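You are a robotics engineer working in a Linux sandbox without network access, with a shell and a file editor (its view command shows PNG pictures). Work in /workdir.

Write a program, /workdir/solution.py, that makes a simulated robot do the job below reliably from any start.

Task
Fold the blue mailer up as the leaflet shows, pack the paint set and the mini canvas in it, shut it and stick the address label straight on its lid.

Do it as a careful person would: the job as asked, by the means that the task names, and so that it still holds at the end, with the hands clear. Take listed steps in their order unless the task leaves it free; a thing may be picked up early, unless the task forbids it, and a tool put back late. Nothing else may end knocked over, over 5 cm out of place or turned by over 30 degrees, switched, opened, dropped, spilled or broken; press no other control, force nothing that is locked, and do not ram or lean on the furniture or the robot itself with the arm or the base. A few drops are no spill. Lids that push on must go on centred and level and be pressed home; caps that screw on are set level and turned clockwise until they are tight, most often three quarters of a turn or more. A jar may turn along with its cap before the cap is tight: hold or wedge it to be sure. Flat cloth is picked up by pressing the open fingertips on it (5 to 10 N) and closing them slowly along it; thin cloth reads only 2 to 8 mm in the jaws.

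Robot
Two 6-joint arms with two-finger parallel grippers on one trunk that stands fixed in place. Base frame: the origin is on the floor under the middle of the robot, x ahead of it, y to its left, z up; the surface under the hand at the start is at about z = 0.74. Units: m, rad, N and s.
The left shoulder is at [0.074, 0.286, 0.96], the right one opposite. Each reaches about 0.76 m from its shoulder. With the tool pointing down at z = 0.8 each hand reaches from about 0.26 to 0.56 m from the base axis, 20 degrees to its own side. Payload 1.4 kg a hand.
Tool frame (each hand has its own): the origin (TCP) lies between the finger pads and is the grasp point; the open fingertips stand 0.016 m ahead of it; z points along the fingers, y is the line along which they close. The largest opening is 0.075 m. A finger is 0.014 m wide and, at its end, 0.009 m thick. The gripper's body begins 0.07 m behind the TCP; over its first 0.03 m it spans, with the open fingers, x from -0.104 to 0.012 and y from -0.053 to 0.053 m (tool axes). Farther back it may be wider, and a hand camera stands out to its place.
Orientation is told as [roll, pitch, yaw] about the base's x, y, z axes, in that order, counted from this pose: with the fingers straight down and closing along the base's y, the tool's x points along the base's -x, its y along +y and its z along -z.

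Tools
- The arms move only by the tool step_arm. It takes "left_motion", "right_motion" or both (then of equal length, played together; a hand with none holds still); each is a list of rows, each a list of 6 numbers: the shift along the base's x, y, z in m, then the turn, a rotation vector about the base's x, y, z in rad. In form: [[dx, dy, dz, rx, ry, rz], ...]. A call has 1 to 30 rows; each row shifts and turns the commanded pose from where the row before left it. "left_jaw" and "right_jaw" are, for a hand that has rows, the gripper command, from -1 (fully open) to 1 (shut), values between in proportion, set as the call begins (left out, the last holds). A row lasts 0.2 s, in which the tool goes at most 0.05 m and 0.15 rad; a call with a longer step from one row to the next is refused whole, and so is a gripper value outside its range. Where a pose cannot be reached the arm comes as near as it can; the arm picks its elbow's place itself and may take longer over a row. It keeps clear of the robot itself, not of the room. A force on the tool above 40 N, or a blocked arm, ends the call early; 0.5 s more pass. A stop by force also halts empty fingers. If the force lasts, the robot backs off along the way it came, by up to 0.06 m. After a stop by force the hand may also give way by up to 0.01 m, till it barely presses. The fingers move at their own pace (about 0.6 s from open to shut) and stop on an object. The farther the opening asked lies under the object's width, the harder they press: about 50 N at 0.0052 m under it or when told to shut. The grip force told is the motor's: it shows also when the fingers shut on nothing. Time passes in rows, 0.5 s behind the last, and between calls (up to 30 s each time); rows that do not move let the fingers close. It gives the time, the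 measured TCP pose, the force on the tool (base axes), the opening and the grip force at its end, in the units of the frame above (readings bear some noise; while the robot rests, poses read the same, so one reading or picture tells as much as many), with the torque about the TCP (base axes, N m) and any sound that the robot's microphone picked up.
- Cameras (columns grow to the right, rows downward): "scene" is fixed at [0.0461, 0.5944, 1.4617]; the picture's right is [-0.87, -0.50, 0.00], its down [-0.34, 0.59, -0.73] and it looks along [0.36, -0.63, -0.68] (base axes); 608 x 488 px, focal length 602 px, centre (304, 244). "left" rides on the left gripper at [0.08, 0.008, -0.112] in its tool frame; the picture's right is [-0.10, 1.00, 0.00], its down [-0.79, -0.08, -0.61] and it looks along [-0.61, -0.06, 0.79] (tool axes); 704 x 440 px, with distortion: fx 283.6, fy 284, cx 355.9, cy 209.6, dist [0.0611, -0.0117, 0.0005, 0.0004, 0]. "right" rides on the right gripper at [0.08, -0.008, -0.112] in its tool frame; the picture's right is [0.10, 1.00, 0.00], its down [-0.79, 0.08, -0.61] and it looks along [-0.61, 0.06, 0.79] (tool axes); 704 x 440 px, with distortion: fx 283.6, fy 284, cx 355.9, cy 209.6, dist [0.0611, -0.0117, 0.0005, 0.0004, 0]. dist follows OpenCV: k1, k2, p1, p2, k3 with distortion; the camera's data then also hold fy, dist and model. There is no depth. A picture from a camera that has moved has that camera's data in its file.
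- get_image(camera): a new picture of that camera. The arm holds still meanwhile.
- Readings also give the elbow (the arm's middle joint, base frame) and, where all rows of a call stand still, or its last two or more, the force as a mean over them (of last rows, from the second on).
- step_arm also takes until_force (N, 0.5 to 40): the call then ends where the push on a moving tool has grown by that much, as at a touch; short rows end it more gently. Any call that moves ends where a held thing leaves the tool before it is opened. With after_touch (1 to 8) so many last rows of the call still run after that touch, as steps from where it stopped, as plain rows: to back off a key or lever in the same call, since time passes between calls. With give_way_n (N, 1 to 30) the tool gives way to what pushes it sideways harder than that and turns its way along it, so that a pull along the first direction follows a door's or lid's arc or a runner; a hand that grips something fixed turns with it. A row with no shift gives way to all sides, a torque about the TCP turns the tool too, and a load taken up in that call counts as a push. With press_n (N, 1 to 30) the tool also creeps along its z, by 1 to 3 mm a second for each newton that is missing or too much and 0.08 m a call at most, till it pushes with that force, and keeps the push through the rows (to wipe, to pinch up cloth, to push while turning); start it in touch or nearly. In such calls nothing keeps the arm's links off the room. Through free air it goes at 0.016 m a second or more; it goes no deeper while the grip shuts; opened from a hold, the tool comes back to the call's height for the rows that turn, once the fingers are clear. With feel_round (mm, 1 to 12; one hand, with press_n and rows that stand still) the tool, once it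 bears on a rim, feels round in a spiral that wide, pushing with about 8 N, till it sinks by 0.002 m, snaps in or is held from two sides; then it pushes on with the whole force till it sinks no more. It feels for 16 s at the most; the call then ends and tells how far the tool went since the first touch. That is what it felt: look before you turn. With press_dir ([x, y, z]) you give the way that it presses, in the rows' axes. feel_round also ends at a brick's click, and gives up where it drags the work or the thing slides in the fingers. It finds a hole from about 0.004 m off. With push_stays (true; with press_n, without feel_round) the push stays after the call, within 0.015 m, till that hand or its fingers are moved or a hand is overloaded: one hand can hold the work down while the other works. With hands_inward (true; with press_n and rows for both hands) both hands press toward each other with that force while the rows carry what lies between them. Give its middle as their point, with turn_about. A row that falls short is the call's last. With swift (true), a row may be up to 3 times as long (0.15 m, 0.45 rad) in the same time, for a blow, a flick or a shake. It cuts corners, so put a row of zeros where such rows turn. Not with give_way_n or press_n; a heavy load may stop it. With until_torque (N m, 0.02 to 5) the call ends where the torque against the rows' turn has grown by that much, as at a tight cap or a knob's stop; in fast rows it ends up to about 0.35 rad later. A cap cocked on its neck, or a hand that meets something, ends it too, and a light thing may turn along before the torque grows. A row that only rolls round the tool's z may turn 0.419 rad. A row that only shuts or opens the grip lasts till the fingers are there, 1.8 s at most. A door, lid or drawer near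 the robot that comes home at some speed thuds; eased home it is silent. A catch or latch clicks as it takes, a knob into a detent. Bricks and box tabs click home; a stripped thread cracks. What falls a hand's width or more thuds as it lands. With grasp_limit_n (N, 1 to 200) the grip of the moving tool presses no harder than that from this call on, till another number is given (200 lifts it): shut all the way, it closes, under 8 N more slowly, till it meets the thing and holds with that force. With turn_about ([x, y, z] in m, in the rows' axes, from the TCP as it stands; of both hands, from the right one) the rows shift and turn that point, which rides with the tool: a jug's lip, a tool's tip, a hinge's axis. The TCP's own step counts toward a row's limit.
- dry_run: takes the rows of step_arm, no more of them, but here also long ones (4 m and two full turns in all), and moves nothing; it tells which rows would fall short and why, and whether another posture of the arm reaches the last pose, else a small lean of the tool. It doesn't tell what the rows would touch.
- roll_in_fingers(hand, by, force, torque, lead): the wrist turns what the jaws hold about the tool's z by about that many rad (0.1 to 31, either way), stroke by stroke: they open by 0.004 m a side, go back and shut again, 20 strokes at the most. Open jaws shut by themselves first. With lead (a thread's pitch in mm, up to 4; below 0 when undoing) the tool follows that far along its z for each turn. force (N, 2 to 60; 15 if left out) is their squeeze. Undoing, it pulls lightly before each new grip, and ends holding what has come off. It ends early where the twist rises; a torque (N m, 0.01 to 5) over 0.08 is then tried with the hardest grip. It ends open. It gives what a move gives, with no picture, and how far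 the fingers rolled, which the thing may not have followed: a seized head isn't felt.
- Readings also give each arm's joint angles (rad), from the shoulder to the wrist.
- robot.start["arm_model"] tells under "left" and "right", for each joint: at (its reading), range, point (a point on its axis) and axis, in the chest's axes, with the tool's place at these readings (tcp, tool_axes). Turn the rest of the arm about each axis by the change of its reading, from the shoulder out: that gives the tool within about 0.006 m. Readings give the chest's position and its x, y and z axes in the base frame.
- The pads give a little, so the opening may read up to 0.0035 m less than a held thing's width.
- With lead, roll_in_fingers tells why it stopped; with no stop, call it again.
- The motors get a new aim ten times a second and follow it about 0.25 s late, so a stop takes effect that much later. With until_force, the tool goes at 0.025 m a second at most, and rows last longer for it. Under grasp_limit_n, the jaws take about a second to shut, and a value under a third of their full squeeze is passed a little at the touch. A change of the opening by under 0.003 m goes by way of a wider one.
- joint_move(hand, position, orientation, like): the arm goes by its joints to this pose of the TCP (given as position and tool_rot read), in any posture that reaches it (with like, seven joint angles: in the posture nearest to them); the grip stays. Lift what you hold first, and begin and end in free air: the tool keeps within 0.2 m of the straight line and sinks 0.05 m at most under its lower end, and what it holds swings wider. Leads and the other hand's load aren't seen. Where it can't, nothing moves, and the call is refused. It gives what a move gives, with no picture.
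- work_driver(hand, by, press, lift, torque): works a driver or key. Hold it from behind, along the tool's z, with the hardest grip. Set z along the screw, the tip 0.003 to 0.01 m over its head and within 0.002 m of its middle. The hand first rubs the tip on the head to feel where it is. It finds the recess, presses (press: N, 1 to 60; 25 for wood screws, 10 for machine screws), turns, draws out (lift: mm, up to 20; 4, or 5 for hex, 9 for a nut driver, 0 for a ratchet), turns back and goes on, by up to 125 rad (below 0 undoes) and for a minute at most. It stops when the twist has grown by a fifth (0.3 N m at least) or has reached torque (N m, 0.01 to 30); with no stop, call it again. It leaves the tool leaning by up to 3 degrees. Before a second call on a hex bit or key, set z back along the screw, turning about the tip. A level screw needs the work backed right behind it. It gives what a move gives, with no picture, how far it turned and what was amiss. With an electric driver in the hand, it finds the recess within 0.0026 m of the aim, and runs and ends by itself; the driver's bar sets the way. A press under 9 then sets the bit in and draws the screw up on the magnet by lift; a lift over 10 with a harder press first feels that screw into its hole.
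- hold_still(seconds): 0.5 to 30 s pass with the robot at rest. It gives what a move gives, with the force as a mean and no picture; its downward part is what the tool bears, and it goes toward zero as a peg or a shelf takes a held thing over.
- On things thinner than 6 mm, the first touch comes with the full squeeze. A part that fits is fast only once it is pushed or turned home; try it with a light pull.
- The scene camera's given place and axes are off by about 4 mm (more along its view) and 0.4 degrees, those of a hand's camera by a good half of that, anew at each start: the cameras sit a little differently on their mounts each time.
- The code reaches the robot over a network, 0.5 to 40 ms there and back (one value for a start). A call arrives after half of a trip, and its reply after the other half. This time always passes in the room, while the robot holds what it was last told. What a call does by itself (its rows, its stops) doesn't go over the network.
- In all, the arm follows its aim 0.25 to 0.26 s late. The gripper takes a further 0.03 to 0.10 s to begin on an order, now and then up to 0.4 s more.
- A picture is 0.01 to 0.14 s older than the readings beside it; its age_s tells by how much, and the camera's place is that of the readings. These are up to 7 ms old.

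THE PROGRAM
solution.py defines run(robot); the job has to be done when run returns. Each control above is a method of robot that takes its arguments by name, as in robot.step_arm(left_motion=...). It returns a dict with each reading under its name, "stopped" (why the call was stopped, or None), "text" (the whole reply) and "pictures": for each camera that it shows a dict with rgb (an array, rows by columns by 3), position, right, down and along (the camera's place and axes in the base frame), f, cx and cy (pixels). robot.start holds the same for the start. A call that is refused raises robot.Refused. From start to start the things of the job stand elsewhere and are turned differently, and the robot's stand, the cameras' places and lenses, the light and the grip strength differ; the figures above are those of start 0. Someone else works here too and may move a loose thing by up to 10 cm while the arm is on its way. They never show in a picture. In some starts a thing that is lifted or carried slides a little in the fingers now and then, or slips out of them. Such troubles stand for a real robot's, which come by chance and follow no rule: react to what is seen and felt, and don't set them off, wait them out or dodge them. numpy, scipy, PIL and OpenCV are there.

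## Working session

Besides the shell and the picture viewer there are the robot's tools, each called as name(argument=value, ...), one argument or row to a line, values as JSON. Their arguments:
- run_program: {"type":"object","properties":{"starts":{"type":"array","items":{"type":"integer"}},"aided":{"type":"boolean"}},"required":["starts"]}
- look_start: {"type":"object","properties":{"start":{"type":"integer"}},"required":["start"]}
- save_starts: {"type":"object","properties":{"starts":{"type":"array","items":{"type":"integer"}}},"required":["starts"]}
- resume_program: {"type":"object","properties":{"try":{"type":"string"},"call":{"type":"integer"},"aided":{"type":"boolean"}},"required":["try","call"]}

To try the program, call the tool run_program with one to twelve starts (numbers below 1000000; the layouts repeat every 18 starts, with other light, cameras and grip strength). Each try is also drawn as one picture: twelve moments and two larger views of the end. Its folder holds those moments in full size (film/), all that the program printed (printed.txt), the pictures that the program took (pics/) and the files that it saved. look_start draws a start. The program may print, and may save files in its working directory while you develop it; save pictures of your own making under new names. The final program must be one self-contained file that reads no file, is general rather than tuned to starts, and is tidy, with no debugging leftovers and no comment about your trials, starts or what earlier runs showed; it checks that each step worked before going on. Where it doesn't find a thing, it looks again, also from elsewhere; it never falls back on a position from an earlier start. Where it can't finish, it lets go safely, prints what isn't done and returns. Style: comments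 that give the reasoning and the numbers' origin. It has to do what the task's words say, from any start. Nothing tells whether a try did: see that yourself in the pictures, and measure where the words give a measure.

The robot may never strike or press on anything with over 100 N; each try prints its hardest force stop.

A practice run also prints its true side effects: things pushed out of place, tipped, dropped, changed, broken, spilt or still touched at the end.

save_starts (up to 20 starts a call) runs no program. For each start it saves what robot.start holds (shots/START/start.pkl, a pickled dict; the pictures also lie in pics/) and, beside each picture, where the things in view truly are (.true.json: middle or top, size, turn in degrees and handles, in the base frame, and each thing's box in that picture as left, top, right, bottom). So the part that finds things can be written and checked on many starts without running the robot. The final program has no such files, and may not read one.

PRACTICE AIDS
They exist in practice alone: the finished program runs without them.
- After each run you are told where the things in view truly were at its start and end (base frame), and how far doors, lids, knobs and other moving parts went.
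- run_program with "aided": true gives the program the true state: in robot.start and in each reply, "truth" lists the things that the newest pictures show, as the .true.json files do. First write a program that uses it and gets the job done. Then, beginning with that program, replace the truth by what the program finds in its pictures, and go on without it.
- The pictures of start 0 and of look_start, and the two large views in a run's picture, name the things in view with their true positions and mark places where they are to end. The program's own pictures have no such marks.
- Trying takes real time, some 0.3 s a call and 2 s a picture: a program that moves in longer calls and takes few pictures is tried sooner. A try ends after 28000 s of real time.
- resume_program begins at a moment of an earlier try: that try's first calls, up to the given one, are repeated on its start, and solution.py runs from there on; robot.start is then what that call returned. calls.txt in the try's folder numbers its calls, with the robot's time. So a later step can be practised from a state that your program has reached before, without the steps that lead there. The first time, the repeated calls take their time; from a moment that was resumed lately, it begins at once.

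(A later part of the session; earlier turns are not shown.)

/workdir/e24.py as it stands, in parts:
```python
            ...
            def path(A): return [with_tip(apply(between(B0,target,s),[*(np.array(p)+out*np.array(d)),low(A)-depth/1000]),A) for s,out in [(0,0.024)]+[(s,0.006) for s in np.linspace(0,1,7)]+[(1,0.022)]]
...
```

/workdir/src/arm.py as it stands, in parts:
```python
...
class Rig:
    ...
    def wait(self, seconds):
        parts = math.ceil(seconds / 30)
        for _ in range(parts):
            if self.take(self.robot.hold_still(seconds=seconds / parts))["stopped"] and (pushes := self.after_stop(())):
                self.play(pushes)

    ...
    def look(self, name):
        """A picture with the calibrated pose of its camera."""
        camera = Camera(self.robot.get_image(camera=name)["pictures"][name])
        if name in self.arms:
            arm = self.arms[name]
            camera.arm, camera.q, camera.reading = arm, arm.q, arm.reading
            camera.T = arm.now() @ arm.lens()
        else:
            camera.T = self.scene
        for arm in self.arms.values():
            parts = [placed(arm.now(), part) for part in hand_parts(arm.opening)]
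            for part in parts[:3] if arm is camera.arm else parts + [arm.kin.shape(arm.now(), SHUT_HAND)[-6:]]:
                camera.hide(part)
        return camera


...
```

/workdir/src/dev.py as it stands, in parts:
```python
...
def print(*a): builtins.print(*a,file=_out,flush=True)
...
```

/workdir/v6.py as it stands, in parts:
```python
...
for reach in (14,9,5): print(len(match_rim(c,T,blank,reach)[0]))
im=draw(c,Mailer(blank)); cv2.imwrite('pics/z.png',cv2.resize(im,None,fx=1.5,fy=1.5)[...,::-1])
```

run_program(
  starts=[216,217,218,219,220,221,222,223,224],
  aided=false,
)

```text
start 216: the program ran to its end; ended at 1273 s after 809 calls; force stops 2, the hardest at 40 N; side effects: none; picture: runs/089_start216/film.png
truly, at the start (base frame, m): blue mailer middle [0.345, -0.013, 0.742], turned -101.0 degrees; paint set middle [0.382, -0.266, 0.751], turned 119.0 degrees; blue mailer inside top [0.349, -0.014, 0.743], turned -101.0 degrees; mini canvas middle [0.498, -0.33, 0.748], turned 44.0 degrees; address label middle [0.452, 0.339, 0.815], turned -77.0 degrees; blue mailer left front ear middle [0.289, 0.106, 0.742], turned to -0.0 degrees (shut 90.0, open 0.0); blue mailer left outer wall middle [0.367, 0.103, 0.742], turned to -0.0 degrees (shut 90.0, open 0.0); blue mailer left wall top middle [0.374, 0.135, 0.742], turned to -0.0 degrees (shut 90.0, open 0.0); blue mailer left inner wall middle [0.38, 0.167, 0.742], turned to -0.0 degrees (shut 90.0, open 0.0); blue mailer front wall middle [0.268, 0.002, 0.742], turned to -0.0 degrees (shut 90.0, open 0.0); blue mailer left back ear middle [0.441, 0.077, 0.741], turned to 0.0 degrees (shut 90.0, open 0.0); blue mailer back wall middle [0.422, -0.028, 0.741],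 turned to 0.0 degrees (shut 90.0, open 0.0); blue mailer right inner wall middle [0.31, -0.192, 0.742], turned to -0.0 degrees (shut 90.0, open 0.0); blue mailer right wall top middle [0.316, -0.161, 0.742], turned to -0.0 degrees (shut 90.0, open 0.0); blue mailer right outer wall middle [0.322, -0.129, 0.742], turned to 0.0 degrees (shut 90.0, open 0.0); blue mailer left lid wing middle [0.516, 0.054, 0.741], turned to 0.0 degrees (shut 90.0, open 0.0)
truly, at the end (base frame, m): address label middle [0.42, -0.03, 0.8], turned -119.0 degrees; easel cheek middle [0.331, -0.458, 0.827], turned -90.0 degrees; easel cheek middle [0.331, -0.5, 0.827], turned -90.0 degrees; easel parts holder middle [0.33, -0.5, 0.749], turned -90.0 degrees; cross bar middle [0.33, -0.542, 0.764], turned 0.0 degrees; easel foot middle [0.325, -0.685, 0.752], turned -90.0 degrees; blue mailer left wall top middle [0.372, -0.119, 0.801], turned to 81.7 degrees (shut 90.0, open 0.0); blue mailer left outer wall middle [0.37, -0.122, 0.771], turned to 89.6 degrees (shut 90.0, open 0.0); blue mailer left inner wall middle [0.373, -0.116, 0.773], turned to 97.6 degrees (shut 90.0, open 0.0); blue mailer lid middle [0.412, -0.044, 0.798], turned to 92.8 degrees (shut 90.0, open 0.0); blue mailer front wall middle [0.456, -0.068, 0.771], turned to 89.1 degrees (shut 90.0, open 0.0)
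truly, parts that move: blue mailer left front ear turns from 90 (shut) to 0 (open) degrees: -0 at the start, -49.9 to 145.2 on the way, 89.4 at the end; blue mailer left outer wall turns from 90 (shut) to 0 (open) degrees: -0 at the start, -0.2 to 89.8 on the way, 89.6 at the end; blue mailer left wall top turns from 90 (shut) to 0 (open) degrees: -0 at the start, -0 to 104.6 on the way, 81.7 at the end; blue mailer left inner wall turns from 90 (shut) to 0 (open) degrees: -0 at the start, -0.3 to 106.2 on the way, 97.6 at the end; blue mailer front wall turns from 90 (shut) to 0 (open) degrees: -0 at the start, -0 to 152.4 on the way, 89.1 at the end; blue mailer left back ear turns from 90 (shut) to 0 (open) degrees: 0 at the start, -78.8 to 146.4 on the way, 89.4 at the end; blue mailer back wall turns from 90 (shut) to 0 (open) degrees: 0 at the start, -0.2 to 163.1 on the way, 90 at the end; blue mailer right inner wall turns from 90 (shut) to 0 (open) degrees: -0 at the start, -0.2 to 110.2 on the way, 97.9 at the end
The mailer is folded, packed, shut and labelled.

start 217: the program ran to its end; ended at 1299 s after 829 calls; force stops 3, the hardest at 40 N; side effects: none; picture: runs/089_start217/film.png
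truly, at the start (base frame, m): blue mailer middle [0.409, -0.075, 0.742], turned -122.0 degrees; paint set middle [0.563, -0.297, 0.751], turned 105.0 degrees; blue mailer inside top [0.412, -0.078, 0.743], turned -122.0 degrees; mini canvas middle [0.362, -0.344, 0.748], turned -175.0 degrees; address label middle [0.458, 0.213, 0.815], turned -119.0 degrees; blue mailer right wall top middle [0.328, -0.203, 0.742], turned to -0.0 degrees (shut 90.0, open 0.0); blue mailer right inner wall middle [0.311, -0.23, 0.742], turned to -0.0 degrees (shut 90.0, open 0.0); blue mailer right outer wall middle [0.346, -0.175, 0.741], turned to 0.0 degrees (shut 90.0, open 0.0); blue mailer right back ear middle [0.417, -0.206, 0.741], turned to 0.0 degrees (shut 90.0, open 0.0); blue mailer right front ear middle [0.287, -0.124, 0.741], turned to 0.0 degrees (shut 90.0, open 0.0); blue mailer front wall middle [0.343, -0.033, 0.741], turned to 0.0 degrees (shut 90.0, open 0.0); blue mailer left front ear middle [0.401, 0.056, 0.742], turned to -0.0 degrees (shut 90.0, open 0.0); blue mailer right lid wing middle [0.487, -0.242, 0.741], turned to 0.0 degrees (shut 90.0, open 0.0); blue mailer back wall middle [0.475, -0.118, 0.742], turned to 0.0 degrees (shut 90.0, open 0.0); blue mailer left outer wall middle [0.472, 0.024, 0.742], turned to -0.0 degrees (shut 90.0, open 0.0); blue mailer lid middle [0.54, -0.159, 0.741], turned to -0.0 degrees (shut 90.0, open 0.0)
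truly, at the end (base frame, m): address label middle [0.379, -0.085, 0.8], turned -143.0 degrees; easel cheek middle [0.381, -0.558, 0.827], turned -90.0 degrees; easel cheek middle [0.381, -0.6, 0.827], turned -90.0 degrees; easel parts holder middle [0.38, -0.6, 0.749], turned -90.0 degrees; cross bar middle [0.38, -0.642, 0.764], turned 0.0 degrees; blue mailer right wall top middle [0.323, -0.124, 0.801], turned to 80.1 degrees (shut 90.0, open 0.0); blue mailer right outer wall middle [0.32, -0.126, 0.771], turned to 89.6 degrees (shut 90.0, open 0.0); blue mailer right lid wing middle [0.331, -0.12, 0.777], turned to 91.9 degrees (shut 90.0, open 0.0); label feeder middle [0.501, 0.19, 0.777], turned -119.0 degrees; blue mailer back wall middle [0.42, -0.112, 0.771], turned to 91.3 degrees (shut 90.0, open 0.0); blue mailer lid middle [0.392, -0.074, 0.798], turned to 91.5 degrees (shut 90.0, open 0.0); easel foot middle [0.375, -0.785, 0.752], turned -90.0 degrees
truly, parts that move: blue mailer right wall top turns from 90 (shut) to 0 (open) degrees: -0 at the start, -0 to 93.8 on the way, 80.1 at the end; blue mailer right inner wall turns from 90 (shut) to 0 (open) degrees: -0 at the start, -0.1 to 110 on the way, 99.1 at the end; blue mailer right outer wall turns from 90 (shut) to 0 (open) degrees: 0 at the start, -0.3 to 90 on the way, 89.6 at the end; blue mailer right back ear turns from 90 (shut) to 0 (open) degrees: 0 at the start, -78.8 to 146.1 on the way, 89.4 at the end; blue mailer right front ear turns from 90 (shut) to 0 (open) degrees: 0 at the start, -77 to 146.1 on the way, 89.4 at the end; blue mailer front wall turns from 90 (shut) to 0 (open) degrees: 0 at the start, 0 to 160.8 on the way, 89.1 at the end; blue mailer left front ear turns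 from 90 (shut) to 0 (open) degrees: -0 at the start, -77 to 146.1 on the way, 89.4 at the end; blue mailer right lid wing turns from 90 (shut) to 0 (open) degrees: 0 at the start, 0 to 162.4 on the way, 91.9 at the end
The mailer is folded, packed, shut and labelled.

start 218: the program ran to its end; ended at 1219 s after 783 calls; force stops 4, the hardest at 42 N; side effects: none; picture: runs/089_start218/film.png
truly, at the start (base frame, m): blue mailer middle [0.362, -0.122, 0.742], turned -110.0 degrees; paint set middle [0.399, -0.403, 0.749], turned 56.0 degrees; blue mailer inside top [0.365, -0.123, 0.743], turned -110.0 degrees; mini canvas middle [0.26, -0.441, 0.748], turned -75.0 degrees; address label middle [0.471, 0.217, 0.815], turned -59.0 degrees; blue mailer right inner wall middle [0.298, -0.293, 0.742], turned to -0.0 degrees (shut 90.0, open 0.0); blue mailer right wall top middle [0.309, -0.263, 0.742], turned to -0.0 degrees (shut 90.0, open 0.0); blue mailer left front ear middle [0.326, 0.005, 0.742], turned to -0.0 degrees (shut 90.0, open 0.0); blue mailer right outer wall middle [0.321, -0.232, 0.742], turned to -0.0 degrees (shut 90.0, open 0.0); blue mailer front wall middle [0.288, -0.095, 0.742], turned to -0.0 degrees (shut 90.0, open 0.0); blue mailer right front ear middle [0.252, -0.195, 0.742], turned to -0.0 degrees (shut 90.0, open 0.0); blue mailer left outer wall middle [0.403, -0.011, 0.742], turned to -0.0 degrees (shut 90.0, open 0.0); blue mailer right back ear middle [0.397, -0.248, 0.742], turned to -0.0 degrees (shut 90.0, open 0.0); blue mailer left wall top middle [0.414, 0.02, 0.742], turned to -0.0 degrees (shut 90.0, open 0.0); blue mailer left inner wall middle [0.425, 0.05, 0.742], turned to -0.0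 degrees (shut 90.0, open 0.0); blue mailer right lid wing middle [0.473, -0.268, 0.742], turned to -0.0 degrees (shut 90.0, open 0.0)
truly, at the end (base frame, m): blue mailer middle [0.371, 0.061, 0.741], turned 126.0 degrees; blue mailer inside top [0.368, 0.058, 0.743], turned 126.0 degrees; address label middle [0.358, 0.075, 0.8], turned -54.0 degrees; easel cheek middle [0.331, -0.558, 0.827], turned -90.0 degrees; easel cheek middle [0.331, -0.6, 0.827], turned -90.0 degrees; easel parts holder middle [0.33, -0.6, 0.749], turned -90.0 degrees; cross bar middle [0.33, -0.642, 0.764], turned 0.0 degrees; blue mailer right wall top middle [0.321, 0.13, 0.801], turned to 82.5 degrees (shut 90.0, open 0.0); blue mailer right outer wall middle [0.319, 0.132, 0.771], turned to 89.6 degrees (shut 90.0, open 0.0); blue mailer right inner wall middle [0.324, 0.127, 0.773], turned to 96.8 degrees (shut 90.0, open 0.0); blue mailer right lid wing middle [0.325, 0.121, 0.777], turned to 93.6 degrees (shut 90.0, open 0.0); label feeder middle [0.512, 0.242, 0.777], turned -59.0 degrees; blue mailer lid middle [0.371, 0.06, 0.798], turned to 91.9 degrees (shut 90.0, open 0.0); blue mailer front wall middle [0.411, 0.09, 0.771], turned to 89.1 degrees (shut 90.0, open 0.0); blue mailer tuck flap middle [0.409, 0.088, 0.77], turned to 87.6 degrees (shut 90.0, open 0.0); easel foot middle [0.325, -0.785, 0.752], turned -90.0 degrees
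truly, parts that move: blue mailer right inner wall turns from 90 (shut) to 0 (open) degrees: -0 at the start, -0.5 to 110.3 on the way, 96.8 at the end; blue mailer right wall top turns from 90 (shut) to 0 (open) degrees: -0 at the start, -0 to 106.1 on the way, 82.5 at the end; blue mailer left front ear turns from 90 (shut) to 0 (open) degrees: -0 at the start, -40.7 to 144 on the way, 89.4 at the end; blue mailer right outer wall turns from 90 (shut) to 0 (open) degrees: -0 at the start, -0.3 to 90 on the way, 89.6 at the end; blue mailer front wall turns from 90 (shut) to 0 (open) degrees: -0 at the start, -0 to 150.3 on the way, 89.1 at the end; blue mailer right front ear turns from 90 (shut) to 0 (open) degrees: -0 at the start, -40.7 to 143.7 on the way, 89.4 at the end; blue mailer left outer wall turns from 90 (shut) to 0 (open) degrees: -0 at the start, -0.3 to 90.4 on the way, 89.6 at the end; blue mailer right back ear turns from 90 (shut) to 0 (open) degrees: -0 at the start, -45 to 89.5 on the way, 89.4 at the end
The mailer is folded, packed, shut and labelled.

start 219: the program ran to its end; ended at 1220 s after 788 calls; force stops 3, the hardest at 40 N; side effects: none; picture: runs/089_start219/film.png
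truly, at the start (base frame, m): blue mailer middle [0.438, -0.005, 0.742], turned 53.0 degrees; paint set middle [0.485, -0.377, 0.749], turned -128.0 degrees; blue mailer inside top [0.435, -0.002, 0.743], turned 53.0 degrees; mini canvas middle [0.346, -0.29, 0.748], turned 64.0 degrees; address label middle [0.406, 0.266, 0.815], turned -107.0 degrees; blue mailer lid middle [0.314, 0.089, 0.742], turned to -0.0 degrees (shut 90.0, open 0.0); blue mailer left lid wing middle [0.255, 0.011, 0.742], turned to -0.0 degrees (shut 90.0, open 0.0); blue mailer tuck flap middle [0.255, 0.133, 0.742], turned to 0.0 degrees (shut 90.0, open 0.0); blue mailer back wall middle [0.375, 0.043, 0.742], turned to -0.0 degrees (shut 90.0, open 0.0); blue mailer left back ear middle [0.312, -0.043, 0.742], turned to -0.0 degrees (shut 90.0, open 0.0); blue mailer left inner wall middle [0.327, -0.15, 0.742], turned to -0.0 degrees (shut 90.0, open 0.0); blue mailer left wall top middle [0.347, -0.125, 0.742], turned to -0.0 degrees (shut 90.0, open 0.0); blue mailer right lid wing middle [0.373, 0.168, 0.742], turned to -0.0 degrees (shut 90.0, open 0.0); blue mailer left outer wall middle [0.366, -0.099, 0.742], turned to -0.0 degrees (shut 90.0, open 0.0); blue mailer right back ear middle [0.44, 0.126, 0.742], turned to -0.0 degrees (shut 90.0, open 0.0); blue mailer left front ear middle [0.435, -0.136, 0.742], turned to -0.0 degrees (shut 90.0, open 0.0)
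truly, at the end (base frame, m): blue mailer middle [0.415, -0.055, 0.741], turned 67.0 degrees; address label middle [0.421, -0.037, 0.8], turned -113.0 degrees; easel cheek middle [0.381, -0.508, 0.827], turned -90.0 degrees; easel cheek middle [0.381, -0.55, 0.827], turned -90.0 degrees; easel parts holder middle [0.38, -0.55, 0.749], turned -90.0 degrees; cross bar middle [0.38, -0.592, 0.764], turned 0.0 degrees; label feeder middle [0.452, 0.252, 0.777], turned -107.0 degrees; blue mailer left wall top middle [0.382, -0.133, 0.8], turned to 93.7 degrees (shut 90.0, open 0.0); blue mailer left outer wall middle [0.381, -0.136, 0.771], turned to 89.5 degrees (shut 90.0, open 0.0); blue mailer left lid wing middle [0.384, -0.126, 0.777], turned to 89.0 degrees (shut 90.0, open 0.0); easel foot middle [0.375, -0.735, 0.752], turned -90.0 degrees; blue mailer lid middle [0.415, -0.055, 0.798], turned to 91.2 degrees (shut 90.0, open 0.0)
truly, parts that move: blue mailer lid turns from 90 (shut) to 0 (open) degrees: -0 at the start, -103.3 to 91.5 on the way, 91.2 at the end; blue mailer left lid wing turns from 90 (shut) to 0 (open) degrees: -0 at the start, -0 to 161.1 on the way, 89 at the end; blue mailer tuck flap turns from 90 (shut) to 0 (open) degrees: 0 at the start, 0 to 129.8 on the way, 88.4 at the end; blue mailer back wall turns from 90 (shut) to 0 (open) degrees: -0 at the start, -0.2 to 163 on the way, 91.3 at the end; blue mailer left back ear turns from 90 (shut) to 0 (open) degrees: -0 at the start, -78.8 to 89.5 on the way, 89.4 at the end; blue mailer left inner wall turns from 90 (shut) to 0 (open) degrees: -0 at the start, -0.4 to 110.1 on the way, 85.6 at the end; blue mailer left wall top turns from 90 (shut) to 0 (open) degrees: -0 at the start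, -0.2 to 105.5 on the way, 93.7 at the end; blue mailer right lid wing turns from 90 (shut) to 0 (open) degrees: -0 at the start, -0 to 160.7 on the way, 89.1 at the end
The mailer is folded, packed, shut and labelled.

start 220: the program ran to its end; ended at 1165 s after 742 calls; force stops 0; side effects: none; picture: runs/089_start220/film.png
truly, at the start (base frame, m): blue mailer middle [0.295, -0.082, 0.741], turned -79.0 degrees; paint set middle [0.488, -0.398, 0.749], turned -180.0 degrees; blue mailer inside top [0.298, -0.081, 0.743], turned -79.0 degrees; mini canvas middle [0.471, -0.295, 0.748], turned 128.0 degrees; address label middle [0.465, 0.283, 0.815], turned -108.0 degrees; blue mailer left outer wall middle [0.273, 0.034, 0.741], turned to -0.0 degrees (shut 90.0, open 0.0); blue mailer right wall top middle [0.322, -0.23, 0.741], turned to -0.0 degrees (shut 90.0, open 0.0); blue mailer right outer wall middle [0.316, -0.198, 0.741], turned to -0.0 degrees (shut 90.0, open 0.0); blue mailer left wall top middle [0.267, 0.066, 0.741], turned to -0.0 degrees (shut 90.0, open 0.0); blue mailer right inner wall middle [0.328, -0.262, 0.741], turned to -0.0 degrees (shut 90.0, open 0.0); blue mailer left inner wall middle [0.261, 0.098, 0.741], turned to -0.0 degrees (shut 90.0, open 0.0); blue mailer left back ear middle [0.351, 0.037, 0.741], turned to 0.0 degrees (shut 90.0, open 0.0); blue mailer right back ear middle [0.39, -0.172, 0.741], turned to 0.0 degrees (shut 90.0, open 0.0); blue mailer left front ear middle [0.199, 0.009, 0.741], turned to -0.0 degrees (shut 90.0, open 0.0); blue mailer right front ear middle [0.238, -0.2, 0.741], turned to -0.0 degrees (shut 90.0, open 0.0); blue mailer back wall middle [0.372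, -0.068, 0.741], turned to -0.0 degrees (shut 90.0, open 0.0)
truly, at the end (base frame, m): address label middle [0.381, 0.03, 0.8], turned -118.0 degrees; easel cheek middle [0.331, -0.508, 0.827], turned -90.0 degrees; easel cheek middle [0.331, -0.55, 0.827], turned -90.0 degrees; easel parts holder middle [0.33, -0.55, 0.749], turned -90.0 degrees; cross bar middle [0.33, -0.592, 0.764], turned 0.0 degrees; label feeder middle [0.511, 0.269, 0.777], turned -108.0 degrees; blue mailer left wall top middle [0.33, -0.061, 0.8], turned to 91.1 degrees (shut 90.0, open 0.0); easel foot middle [0.325, -0.735, 0.752], turned -90.0 degrees; blue mailer left outer wall middle [0.329, -0.064, 0.771], turned to 89.5 degrees (shut 90.0, open 0.0); blue mailer right wall top middle [0.412, 0.089, 0.801], turned to 80.7 degrees (shut 90.0, open 0.0); blue mailer left inner wall middle [0.332, -0.058, 0.772], turned to 88.2 degrees (shut 90.0, open 0.0); blue mailer left lid wing middle [0.333, -0.054, 0.777], turned to 89.0 degrees (shut 90.0, open 0.0); blue mailer right outer wall middle [0.413, 0.092, 0.771], turned to 89.6 degrees (shut 90.0, open 0.0); blue mailer right inner wall middle [0.41, 0.085, 0.773], turned to 98.5 degrees (shut 90.0, open 0.0); blue mailer right lid wing middle [0.405, 0.081, 0.777], turned to 94.8 degrees (shut 90.0, open 0.0); blue mailer back wall middle [0.328, 0.037, 0.771], turned to 91.0 degrees (shut 90.0, open 0.0)
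truly, parts that move: blue mailer left outer wall turns from 90 (shut) to 0 (open) degrees: -0 at the start, -0.3 to 90.4 on the way, 89.5 at the end; blue mailer right wall top turns from 90 (shut) to 0 (open) degrees: -0 at the start, -0.1 to 95.6 on the way, 80.7 at the end; blue mailer right outer wall turns from 90 (shut) to 0 (open) degrees: -0 at the start, -0.3 to 90.4 on the way, 89.6 at the end; blue mailer left wall top turns from 90 (shut) to 0 (open) degrees: -0 at the start, -0.1 to 101.1 on the way, 91.1 at the end; blue mailer right inner wall turns from 90 (shut) to 0 (open) degrees: -0 at the start, -0.5 to 110.6 on the way, 98.5 at the end; blue mailer left inner wall turns from 90 (shut) to 0 (open) degrees: -0 at the start, -0.6 to 96.1 on the way, 88.2 at the end; blue mailer left back ear turns from 90 (shut) to 0 (open) degrees: 0 at the start, -78.8 to 145.9 on the way, 89.4 at the end; blue mailer right back ear turns from 90 (shut) to 0 (open) degrees: 0 at the start, -78.8 to 146.8 on the way, 89.4 at the end
The mailer is folded, packed, shut and labelled.

start 221: the program ran to its end; ended at 1223 s after 802 calls; force stops 2, the hardest at 40 N; side effects: none; picture: runs/089_start221/film.png
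truly, at the start (base frame, m): blue mailer middle [0.421, 0.09, 0.741], turned -123.0 degrees; paint set middle [0.453, -0.285, 0.749], turned 134.0 degrees; blue mailer inside top [0.425, 0.088, 0.743], turned -123.0 degrees; mini canvas middle [0.441, -0.152, 0.748], turned 21.0 degrees; address label middle [0.399, 0.395, 0.815], turned -87.0 degrees; blue mailer right inner wall middle [0.322, -0.063, 0.741], turned to -0.0 degrees (shut 90.0, open 0.0); blue mailer right wall top middle [0.34, -0.036, 0.741], turned to -0.0 degrees (shut 90.0, open 0.0); blue mailer right outer wall middle [0.358, -0.009, 0.741], turned to -0.0 degrees (shut 90.0, open 0.0); blue mailer right back ear middle [0.429, -0.041, 0.741], turned to 0.0 degrees (shut 90.0, open 0.0); blue mailer right front ear middle [0.299, 0.043, 0.741], turned to -0.0 degrees (shut 90.0, open 0.0); blue mailer right lid wing middle [0.499, -0.076, 0.741], turned to 0.0 degrees (shut 90.0, open 0.0); blue mailer front wall middle [0.356, 0.133, 0.741], turned to 0.0 degrees (shut 90.0, open 0.0); blue mailer back wall middle [0.488, 0.048, 0.741], turned to -0.0 degrees (shut 90.0, open 0.0); blue mailer left front ear middle [0.414, 0.221, 0.741], turned to -0.0 degrees (shut 90.0, open 0.0); blue mailer lid middle [0.552, 0.006, 0.741], turned to -0.0 degrees (shut 90.0, open 0.0); easel cheek middle [0.431, -0.408, 0.827], turned -90.0 degrees
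truly, at the end (base frame, m): address label middle [0.39, -0.014, 0.801], turned -119.0 degrees; easel cheek middle [0.431, -0.408, 0.827], turned -90.0 degrees; easel cheek middle [0.431, -0.45, 0.827], turned -90.0 degrees; label feeder middle [0.447, 0.397, 0.777], turned -87.0 degrees; cross bar middle [0.43, -0.492, 0.764], turned 0.0 degrees; easel parts holder middle [0.43, -0.45, 0.749], turned -90.0 degrees; easel foot middle [0.425, -0.635, 0.752], turned -90.0 degrees; blue mailer left wall top middle [0.346, -0.106, 0.801], turned to 86.3 degrees (shut 90.0, open 0.0); blue mailer left outer wall middle [0.345, -0.109, 0.771], turned to 89.5 degrees (shut 90.0, open 0.0); blue mailer left inner wall middle [0.348, -0.103, 0.772], turned to 93.0 degrees (shut 90.0, open 0.0); blue mailer left lid wing middle [0.349, -0.099, 0.777], turned to 89.0 degrees (shut 90.0, open 0.0)
truly, parts that move: blue mailer right inner wall turns from 90 (shut) to 0 (open) degrees: -0 at the start, -0.3 to 109.6 on the way, 97 at the end; blue mailer right wall top turns from 90 (shut) to 0 (open) degrees: -0 at the start, -0 to 100.2 on the way, 82.3 at the end; blue mailer right outer wall turns from 90 (shut) to 0 (open) degrees: -0 at the start, -0.4 to 90.4 on the way, 89.6 at the end; blue mailer right back ear turns from 90 (shut) to 0 (open) degrees: 0 at the start, -77.6 to 146.5 on the way, 89.4 at the end; blue mailer right front ear turns from 90 (shut) to 0 (open) degrees: -0 at the start, -75.7 to 143.7 on the way, 89.4 at the end; blue mailer right lid wing turns from 90 (shut) to 0 (open) degrees: 0 at the start, 0 to 160.6 on the way, 89.2 at the end; blue mailer front wall turns from 90 (shut) to 0 (open) degrees: 0 at the start, 0 to 160.5 on the way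, 89.1 at the end; blue mailer back wall turns from 90 (shut) to 0 (open) degrees: -0 at the start, -0.1 to 162.2 on the way, 91.2 at the end
The mailer is folded, packed, shut and labelled.

start 222: the program ran to its end; ended at 1322 s after 812 calls; force stops 1, the hardest at 40 N; side effects: none; picture: runs/089_start222/film.png
truly, at the start (base frame, m): blue mailer middle [0.296, -0.065, 0.741], turned -103.0 degrees; paint set middle [0.489, -0.286, 0.749], turned 37.0 degrees; blue mailer inside top [0.3, -0.066, 0.743], turned -103.0 degrees; mini canvas middle [0.348, -0.342, 0.748], turned -163.0 degrees; address label middle [0.437, 0.217, 0.815], turned -102.0 degrees; blue mailer left front ear middle [0.244, 0.056, 0.741], turned to -0.0 degrees (shut 90.0, open 0.0); blue mailer left outer wall middle [0.322, 0.05, 0.741], turned to -0.0 degrees (shut 90.0, open 0.0); blue mailer right back ear middle [0.348, -0.185, 0.741], turned to 0.0 degrees (shut 90.0, open 0.0); blue mailer left wall top middle [0.329, 0.082, 0.741], turned to -0.0 degrees (shut 90.0, open 0.0); blue mailer right wall top middle [0.263, -0.212, 0.741], turned to -0.0 degrees (shut 90.0, open 0.0); blue mailer right outer wall middle [0.27, -0.18, 0.741], turned to -0.0 degrees (shut 90.0, open 0.0); blue mailer right inner wall middle [0.256, -0.243, 0.741], turned to -0.0 degrees (shut 90.0, open 0.0); blue mailer left inner wall middle [0.336, 0.114, 0.741], turned to -0.0 degrees (shut 90.0, open 0.0); blue mailer front wall middle [0.22, -0.047, 0.741], turned to 0.0 degrees (shut 90.0, open 0.0); blue mailer right lid wing middle [0.426, -0.195, 0.741], turned to 0.0 degrees (shut 90.0, open 0.0); blue mailer left back ear middle [0.394, 0.022, 0.741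], turned to 0.0 degrees (shut 90.0, open 0.0)
truly, at the end (base frame, m): blue mailer middle [0.417, -0.087, 0.741], turned -149.0 degrees; address label middle [0.403, -0.099, 0.8], turned -148.0 degrees; easel cheek middle [0.331, -0.508, 0.827], turned -90.0 degrees; easel cheek middle [0.331, -0.55, 0.827], turned -90.0 degrees; easel parts holder middle [0.33, -0.55, 0.749], turned -90.0 degrees; cross bar middle [0.33, -0.592, 0.764], turned 0.0 degrees; blue mailer right wall top middle [0.344, -0.131, 0.801], turned to 79.8 degrees (shut 90.0, open 0.0); blue mailer right outer wall middle [0.341, -0.132, 0.771], turned to 89.6 degrees (shut 90.0, open 0.0); blue mailer right inner wall middle [0.347, -0.129, 0.773], turned to 99.4 degrees (shut 90.0, open 0.0); easel foot middle [0.325, -0.735, 0.752], turned -90.0 degrees; blue mailer back wall middle [0.442, -0.128, 0.771], turned to 91.1 degrees (shut 90.0, open 0.0); blue mailer lid middle [0.417, -0.087, 0.798], turned to 91.7 degrees (shut 90.0, open 0.0); blue mailer tuck flap middle [0.393, -0.047, 0.77], turned to 87.9 degrees (shut 90.0, open 0.0); blue mailer front wall middle [0.391, -0.045, 0.771], turned to 89.1 degrees (shut 90.0, open 0.0)
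truly, parts that move: blue mailer left front ear turns from 90 (shut) to 0 (open) degrees: -0 at the start, -61.1 to 146.7 on the way, 89.4 at the end; blue mailer left outer wall turns from 90 (shut) to 0 (open) degrees: -0 at the start, -0.3 to 90.4 on the way, 89.5 at the end; blue mailer right back ear turns from 90 (shut) to 0 (open) degrees: 0 at the start, -77.1 to 143.3 on the way, 89.4 at the end; blue mailer left wall top turns from 90 (shut) to 0 (open) degrees: -0 at the start, -0 to 106.2 on the way, 87 at the end; blue mailer right wall top turns from 90 (shut) to 0 (open) degrees: -0 at the start, -0 to 97.7 on the way, 79.8 at the end; blue mailer right outer wall turns from 90 (shut) to 0 (open) degrees: -0 at the start, -0.4 to 90.4 on the way, 89.6 at the end; blue mailer right inner wall turns from 90 (shut) to 0 (open) degrees: -0 at the start, -0 to 113.2 on the way, 99.4 at the end; blue mailer left inner wall turns from 90 (shut) to 0 (open) degrees: -0 at the start, -0 to 112.7 on the way, 92.3 at the end
The mailer is folded, packed, shut and labelled.

start 223: the program ran to its end; ended at 1306 s after 828 calls; force stops 2, the hardest at 50 N; side effects: none; picture: runs/089_start223/film.png
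truly, at the start (base frame, m): blue mailer middle [0.362, -0.031, 0.741], turned -110.0 degrees; paint set middle [0.493, -0.265, 0.75], turned 102.0 degrees; blue mailer inside top [0.366, -0.032, 0.743], turned -110.0 degrees; mini canvas middle [0.409, -0.436, 0.748], turned 106.0 degrees; address label middle [0.53, 0.19, 0.815], turned -84.0 degrees; blue mailer right inner wall middle [0.298, -0.202, 0.741], turned to -0.0 degrees (shut 90.0, open 0.0); blue mailer right wall top middle [0.309, -0.172, 0.741], turned to -0.0 degrees (shut 90.0, open 0.0); blue mailer left front ear middle [0.327, 0.096, 0.741], turned to -0.0 degrees (shut 90.0, open 0.0); blue mailer front wall middle [0.289, -0.004, 0.741], turned to 0.0 degrees (shut 90.0, open 0.0); blue mailer right outer wall middle [0.321, -0.141, 0.741], turned to -0.0 degrees (shut 90.0, open 0.0); blue mailer right back ear middle [0.397, -0.157, 0.741], turned to 0.0 degrees (shut 90.0, open 0.0); blue mailer left outer wall middle [0.403, 0.08, 0.741], turned to -0.0 degrees (shut 90.0, open 0.0); blue mailer right front ear middle [0.253, -0.104, 0.741], turned to -0.0 degrees (shut 90.0, open 0.0); blue mailer left wall top middle [0.414, 0.111, 0.741], turned to 0.0 degrees (shut 90.0, open 0.0); blue mailer left inner wall middle [0.425, 0.141, 0.741], turned to 0.0 degrees (shut 90.0, open 0.0); blue mailer right lid wing middle [0.473, -0.177, 0.741], turned to -0.0 degrees (shut 90.0, open 0.0)
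truly, at the end (base frame, m): blue mailer middle [0.396, -0.04, 0.741], turned 65.0 degrees; address label middle [0.406, -0.022, 0.8], turned -115.0 degrees; easel cheek middle [0.381, -0.558, 0.827], turned -90.0 degrees; easel cheek middle [0.381, -0.6, 0.827], turned -90.0 degrees; easel parts holder middle [0.38, -0.6, 0.749], turned -90.0 degrees; cross bar middle [0.38, -0.642, 0.764], turned 0.0 degrees; blue mailer left wall top middle [0.36, -0.118, 0.801], turned to 84.3 degrees (shut 90.0, open 0.0); blue mailer left outer wall middle [0.359, -0.121, 0.771], turned to 89.5 degrees (shut 90.0, open 0.0); blue mailer left lid wing middle [0.362, -0.11, 0.777], turned to 90.0 degrees (shut 90.0, open 0.0); blue mailer lid middle [0.396, -0.04, 0.799], turned to 91.1 degrees (shut 90.0, open 0.0); easel foot middle [0.375, -0.785, 0.752], turned -90.0 degrees
truly, parts that move: blue mailer right inner wall turns from 90 (shut) to 0 (open) degrees: -0 at the start, -0.7 to 110.8 on the way, 95.5 at the end; blue mailer right wall top turns from 90 (shut) to 0 (open) degrees: -0 at the start, -0 to 98.2 on the way, 83.8 at the end; blue mailer left front ear turns from 90 (shut) to 0 (open) degrees: -0 at the start, -61.9 to 143.9 on the way, 89.4 at the end; blue mailer front wall turns from 90 (shut) to 0 (open) degrees: 0 at the start, 0 to 155.8 on the way, 89.1 at the end; blue mailer right outer wall turns from 90 (shut) to 0 (open) degrees: -0 at the start, -0.3 to 90.4 on the way, 89.6 at the end; blue mailer right back ear turns from 90 (shut) to 0 (open) degrees: 0 at the start, -78.8 to 144.6 on the way, 89.4 at the end; blue mailer left outer wall turns from 90 (shut) to 0 (open) degrees: -0 at the start, -0.3 to 90.4 on the way, 89.5 at the end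; blue mailer right front ear turns from 90 (shut) to 0 (open) degrees: -0 at the start, -61.9 to 144 on the way, 89.4 at the end
The mailer is folded, packed, shut and labelled.

start 224: the program ran to its end; ended at 1282 s after 811 calls; force stops 0; side effects: none; picture: runs/089_start224/film.png
truly, at the start (base frame, m): blue mailer middle [0.346, 0.087, 0.741], turned -81.0 degrees; paint set middle [0.423, -0.217, 0.749], turned -72.0 degrees; blue mailer inside top [0.35, 0.087, 0.743], turned -81.0 degrees; mini canvas middle [0.323, -0.234, 0.748], turned -78.0 degrees; address label middle [0.51, 0.295, 0.815], turned -74.0 degrees; blue mailer left outer wall middle [0.327, 0.203, 0.741], turned to -0.0 degrees (shut 90.0, open 0.0); blue mailer left wall top middle [0.322, 0.236, 0.741], turned to -0.0 degrees (shut 90.0, open 0.0); blue mailer left back ear middle [0.405, 0.204, 0.741], turned to 0.0 degrees (shut 90.0, open 0.0); blue mailer left inner wall middle [0.317, 0.267, 0.741], turned to -0.0 degrees (shut 90.0, open 0.0); blue mailer left front ear middle [0.253, 0.179, 0.741], turned to -0.0 degrees (shut 90.0, open 0.0); blue mailer back wall middle [0.423, 0.099, 0.741], turned to -0.0 degrees (shut 90.0, open 0.0); blue mailer left lid wing middle [0.484, 0.208, 0.741], turned to 0.0 degrees (shut 90.0, open 0.0); blue mailer front wall middle [0.268, 0.074, 0.741], turned to 0.0 degrees (shut 90.0, open 0.0); blue mailer right front ear middle [0.286, -0.03, 0.741], turned to -0.0 degrees (shut 90.0, open 0.0); blue mailer lid middle [0.499, 0.111, 0.741], turned to -0.0 degrees (shut 90.0, open 0.0); blue mailer right wall top middle [0.369, -0.062, 0.741], turned to -0.0 degrees (shut 90.0, open 0.0)
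truly, at the end (base frame, m): blue mailer middle [0.428, -0.011, 0.741], turned -37.0 degrees; address label middle [0.444, -0.022, 0.8], turned -37.0 degrees; easel cheek middle [0.381, -0.408, 0.827], turned -90.0 degrees; easel cheek middle [0.381, -0.45, 0.827], turned -90.0 degrees; cross bar middle [0.38, -0.492, 0.764], turned 0.0 degrees; easel parts holder middle [0.38, -0.45, 0.749], turned -90.0 degrees; easel foot middle [0.375, -0.635, 0.752], turned -90.0 degrees; label feeder middle [0.556, 0.309, 0.777], turned -74.0 degrees; blue mailer left wall top middle [0.36, 0.04, 0.801], turned to 84.3 degrees (shut 90.0, open 0.0); blue mailer left outer wall middle [0.357, 0.042, 0.771], turned to 89.5 degrees (shut 90.0, open 0.0); blue mailer left inner wall middle [0.363, 0.037, 0.773], turned to 95.0 degrees (shut 90.0, open 0.0); blue mailer left lid wing middle [0.367, 0.036, 0.777], turned to 89.0 degrees (shut 90.0, open 0.0)
truly, parts that move: blue mailer left outer wall turns from 90 (shut) to 0 (open) degrees: -0 at the start, -0.3 to 90.1 on the way, 89.5 at the end; blue mailer left wall top turns from 90 (shut) to 0 (open) degrees: -0 at the start, -0 to 107.7 on the way, 84.3 at the end; blue mailer left back ear turns from 90 (shut) to 0 (open) degrees: 0 at the start, -78.7 to 145.9 on the way, 89.4 at the end; blue mailer left inner wall turns from 90 (shut) to 0 (open) degrees: -0 at the start, -0.3 to 112.8 on the way, 95 at the end; blue mailer left front ear turns from 90 (shut) to 0 (open) degrees: -0 at the start, -57.9 to 145.2 on the way, 89.4 at the end; blue mailer back wall turns from 90 (shut) to 0 (open) degrees: -0 at the start, -0.2 to 162.5 on the way, 91.3 at the end; blue mailer left lid wing turns from 90 (shut) to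 0 (open) degrees: 0 at the start, 0 to 162.5 on the way, 89 at the end; blue mailer front wall turns from 90 (shut) to 0 (open) degrees: 0 at the start, 0 to 154.6 on the way, 89.1 at the end
The mailer is folded, packed, shut and labelled.
```

View /workdir/runs/089_start216/film.png

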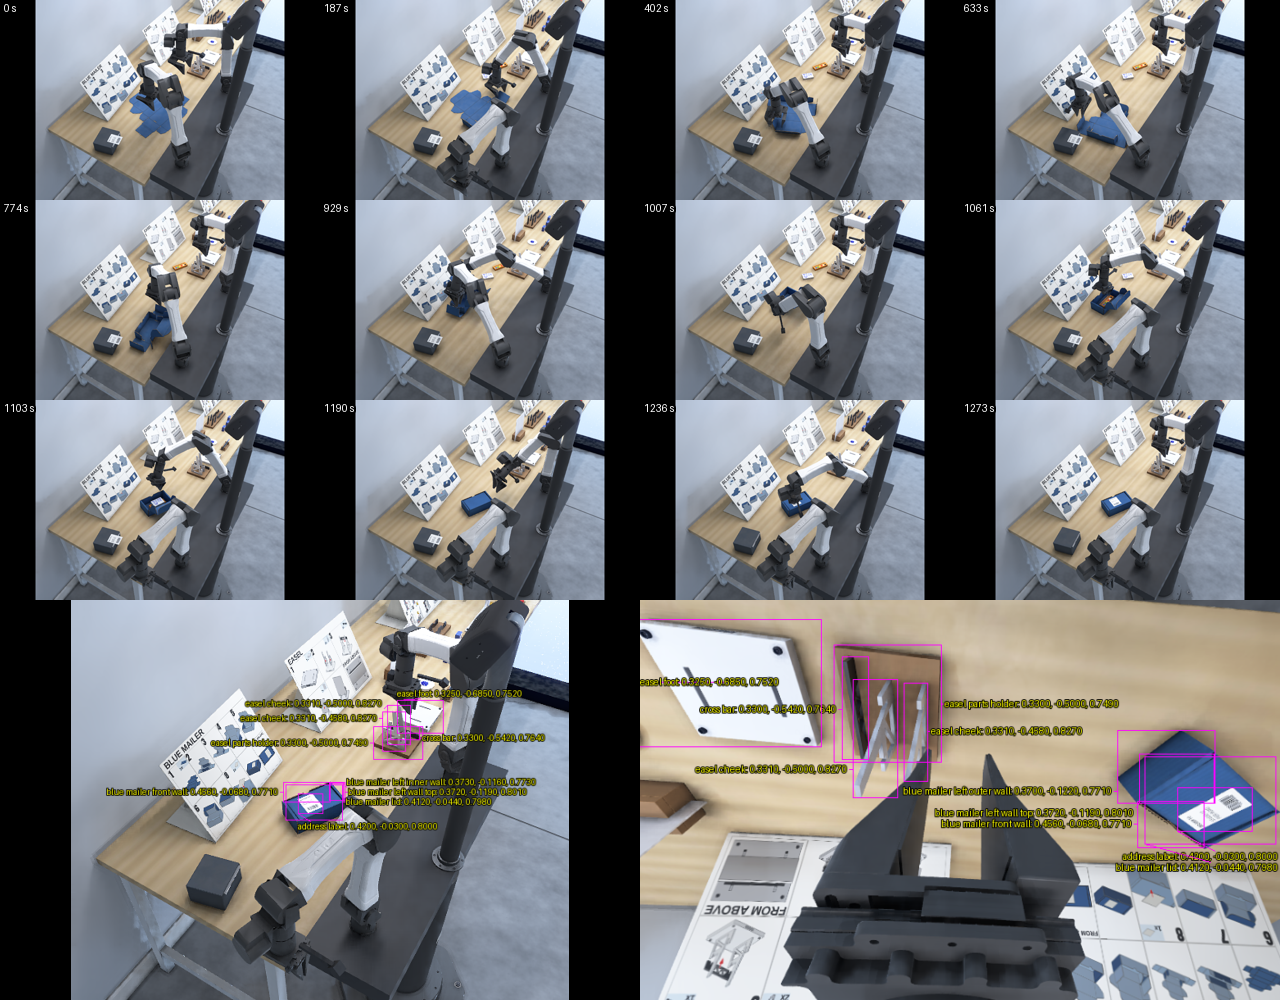

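```bash
cd /workdir; ls runs/089_start216 runs/089_start216/film; ls runs/089_start216/pics | tail -8; ls runs/089_start216/pics | wc -l; tail -3 runs/089_start216/calls.txt | cut -c1-300; python3 -c "
from PIL import Image; print(Image.open('runs/089_start216/film.png').size)"; df -h /workdir | tail -1
```

```text
runs/089_start216:
calls.txt
film
film.png
pics
printed.txt
solution.py

runs/089_start216/film:
00_0s.png
01_187s.png
02_402s.png
03_633s.png
04_774s.png
05_929s.png
06_1007s.png
07_1061s.png
08_1103s.png
09_1190s.png
10_1236s.png
11_1273s.png
835_right.json
835_right.png
836_scene.json
836_scene.png
837_right.json
837_right.png
838_scene.json
838_scene.png
402
807 1268.6 s step_arm
808 1270.3 s step_arm
809 1272.9 s step_arm
(1280, 1000)
/dev/vda        252G   14G   68G  17% /
```

```bash
cd /workdir && cat > ends.py <<'E'
"""ends.py NNN: for each try the hand's last picture before the lid is shut and the last one of the lid, seen from above."""
import sys,glob,json,cv2,numpy as np,os
tiles=[]
def crop(f):
    im=cv2.imread(f); b,g,r=im.astype(int).transpose(2,0,1)
    m=((b>r*1.5+8)&(b>g*1.15)).astype(np.uint8); m=cv2.morphologyEx(m,cv2.MORPH_CLOSE,np.ones((15,15)))
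    n,l,s,c=cv2.connectedComponentsWithStats(m)
    if n<2: return cv2.resize(im,(250,200))
    k=1+s[1:,4].argmax(); x,y,w,h=s[k,:4]; R=max(w/1.25,h)*0.6+8
    return cv2.resize(cv2.getRectSubPix(im,(int(2.5*R),int(2*R)),(x+w/2,y+h/2)),(250,200),interpolation=cv2.INTER_AREA)
for d in sorted(glob.glob(f'runs/{sys.argv[1]}_*')):
    calls=[l.split() for l in open(d+'/calls.txt') if l[0].isdigit()]
    pics=sorted(glob.glob(d+'/pics/*.png'),key=lambda f:int(os.path.basename(f).split('_')[0]))[3:]
    shots=[c for c in calls if c[3]=='get_image']
    if len(shots)!=len(pics): print(d,len(shots),len(pics))
    t=[float(c[1]) for c in calls]; waits=[i for i,c in enumerate(calls) if c[3]=='hold_still']
    n=sum(c[3]=='get_image' for c in calls[:waits[-1]])
    hand=lambda fs:[f for f in fs if 'scene' not in f]
    row=[crop(hand(pics[:n])[-1]),crop(hand(pics)[-1])]
    cv2.putText(row[0],d.split('start')[1],(3,16),0,0.6,(0,255,255),2); tiles.append(np.hstack(row))
while len(tiles)%3: tiles.append(tiles[0]*0)
cv2.imwrite('pics/z.png',np.vstack([np.hstack(tiles[i:i+3]) for i in range(0,len(tiles),3)]))
E
python3 ends.py 089; cat runs/089_*/printed.txt
```

```text
The mailer is folded, packed, shut and labelled.
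The mailer is folded, packed, shut and labelled.
The mailer is folded, packed, shut and labelled.
The mailer is folded, packed, shut and labelled.
The mailer is folded, packed, shut and labelled.
The mailer is folded, packed, shut and labelled.
The mailer is folded, packed, shut and labelled.
The mailer is folded, packed, shut and labelled.
The mailer is folded, packed, shut and labelled.
```

View /workdir/pics/z.png

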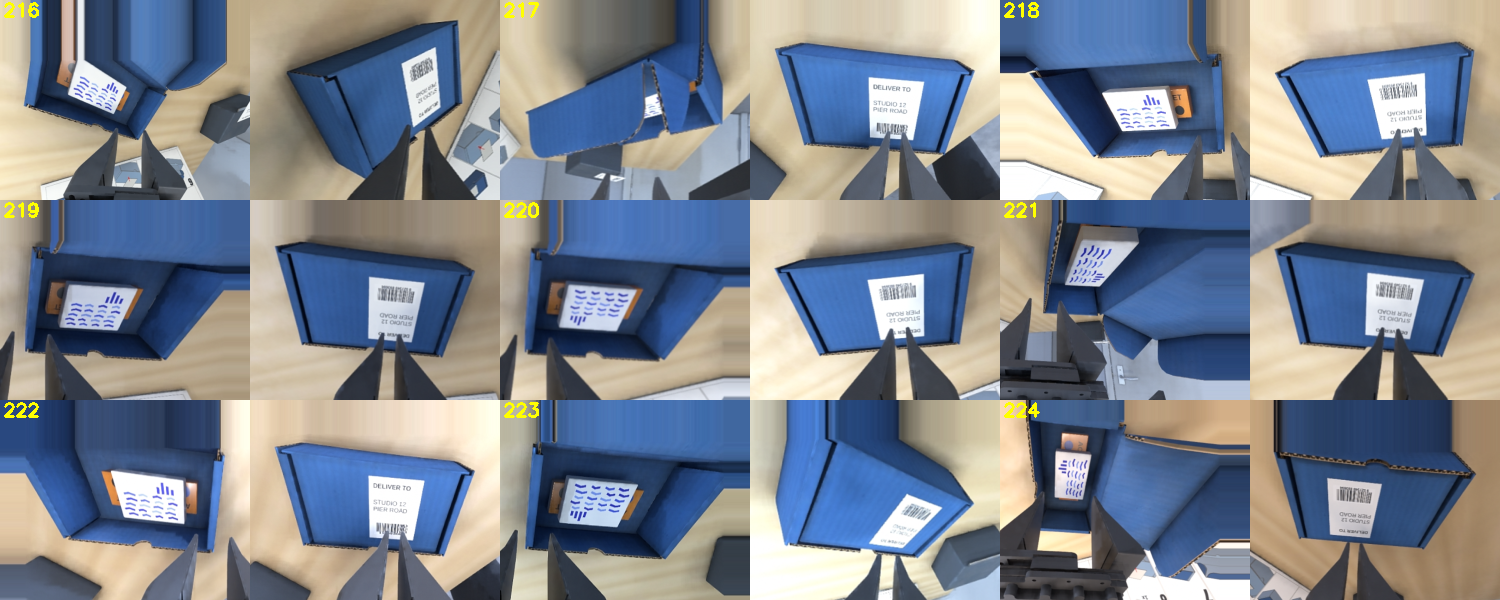

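```bash
cd /workdir && python3 - <<'E'
import glob,os,cv2,numpy as np
d='runs/089_start221'
calls=[l.split() for l in open(d+'/calls.txt') if l[0].isdigit()]
pics=sorted(glob.glob(d+'/pics/*.png'),key=lambda f:int(os.path.basename(f).split('_')[0]))[3:]
w=[i for i,c in enumerate(calls) if c[3]=='hold_still'][-1]; n=sum(c[3]=='get_image' for c in calls[:w])
h=[f for f in pics[:n] if 'scene' not in f][-6:-2]; print(h)
top=np.hstack([cv2.resize(cv2.imread(f),(352,220)) for f in h])
# the leaflet, from the pictures of all tries in which it is largest
im=cv2.imread('runs/089_start216/film/11_1273s.png'); print(im.shape)
cv2.imwrite('pics/z.png',top)
E
ls pics | grep -i -E "leaf|sheet" | head
```

```text
['runs/089_start221/pics/740_right.png', 'runs/089_start221/pics/742_right.png', 'runs/089_start221/pics/745_right.png', 'runs/089_start221/pics/755_right.png']
(400, 640, 3)
```

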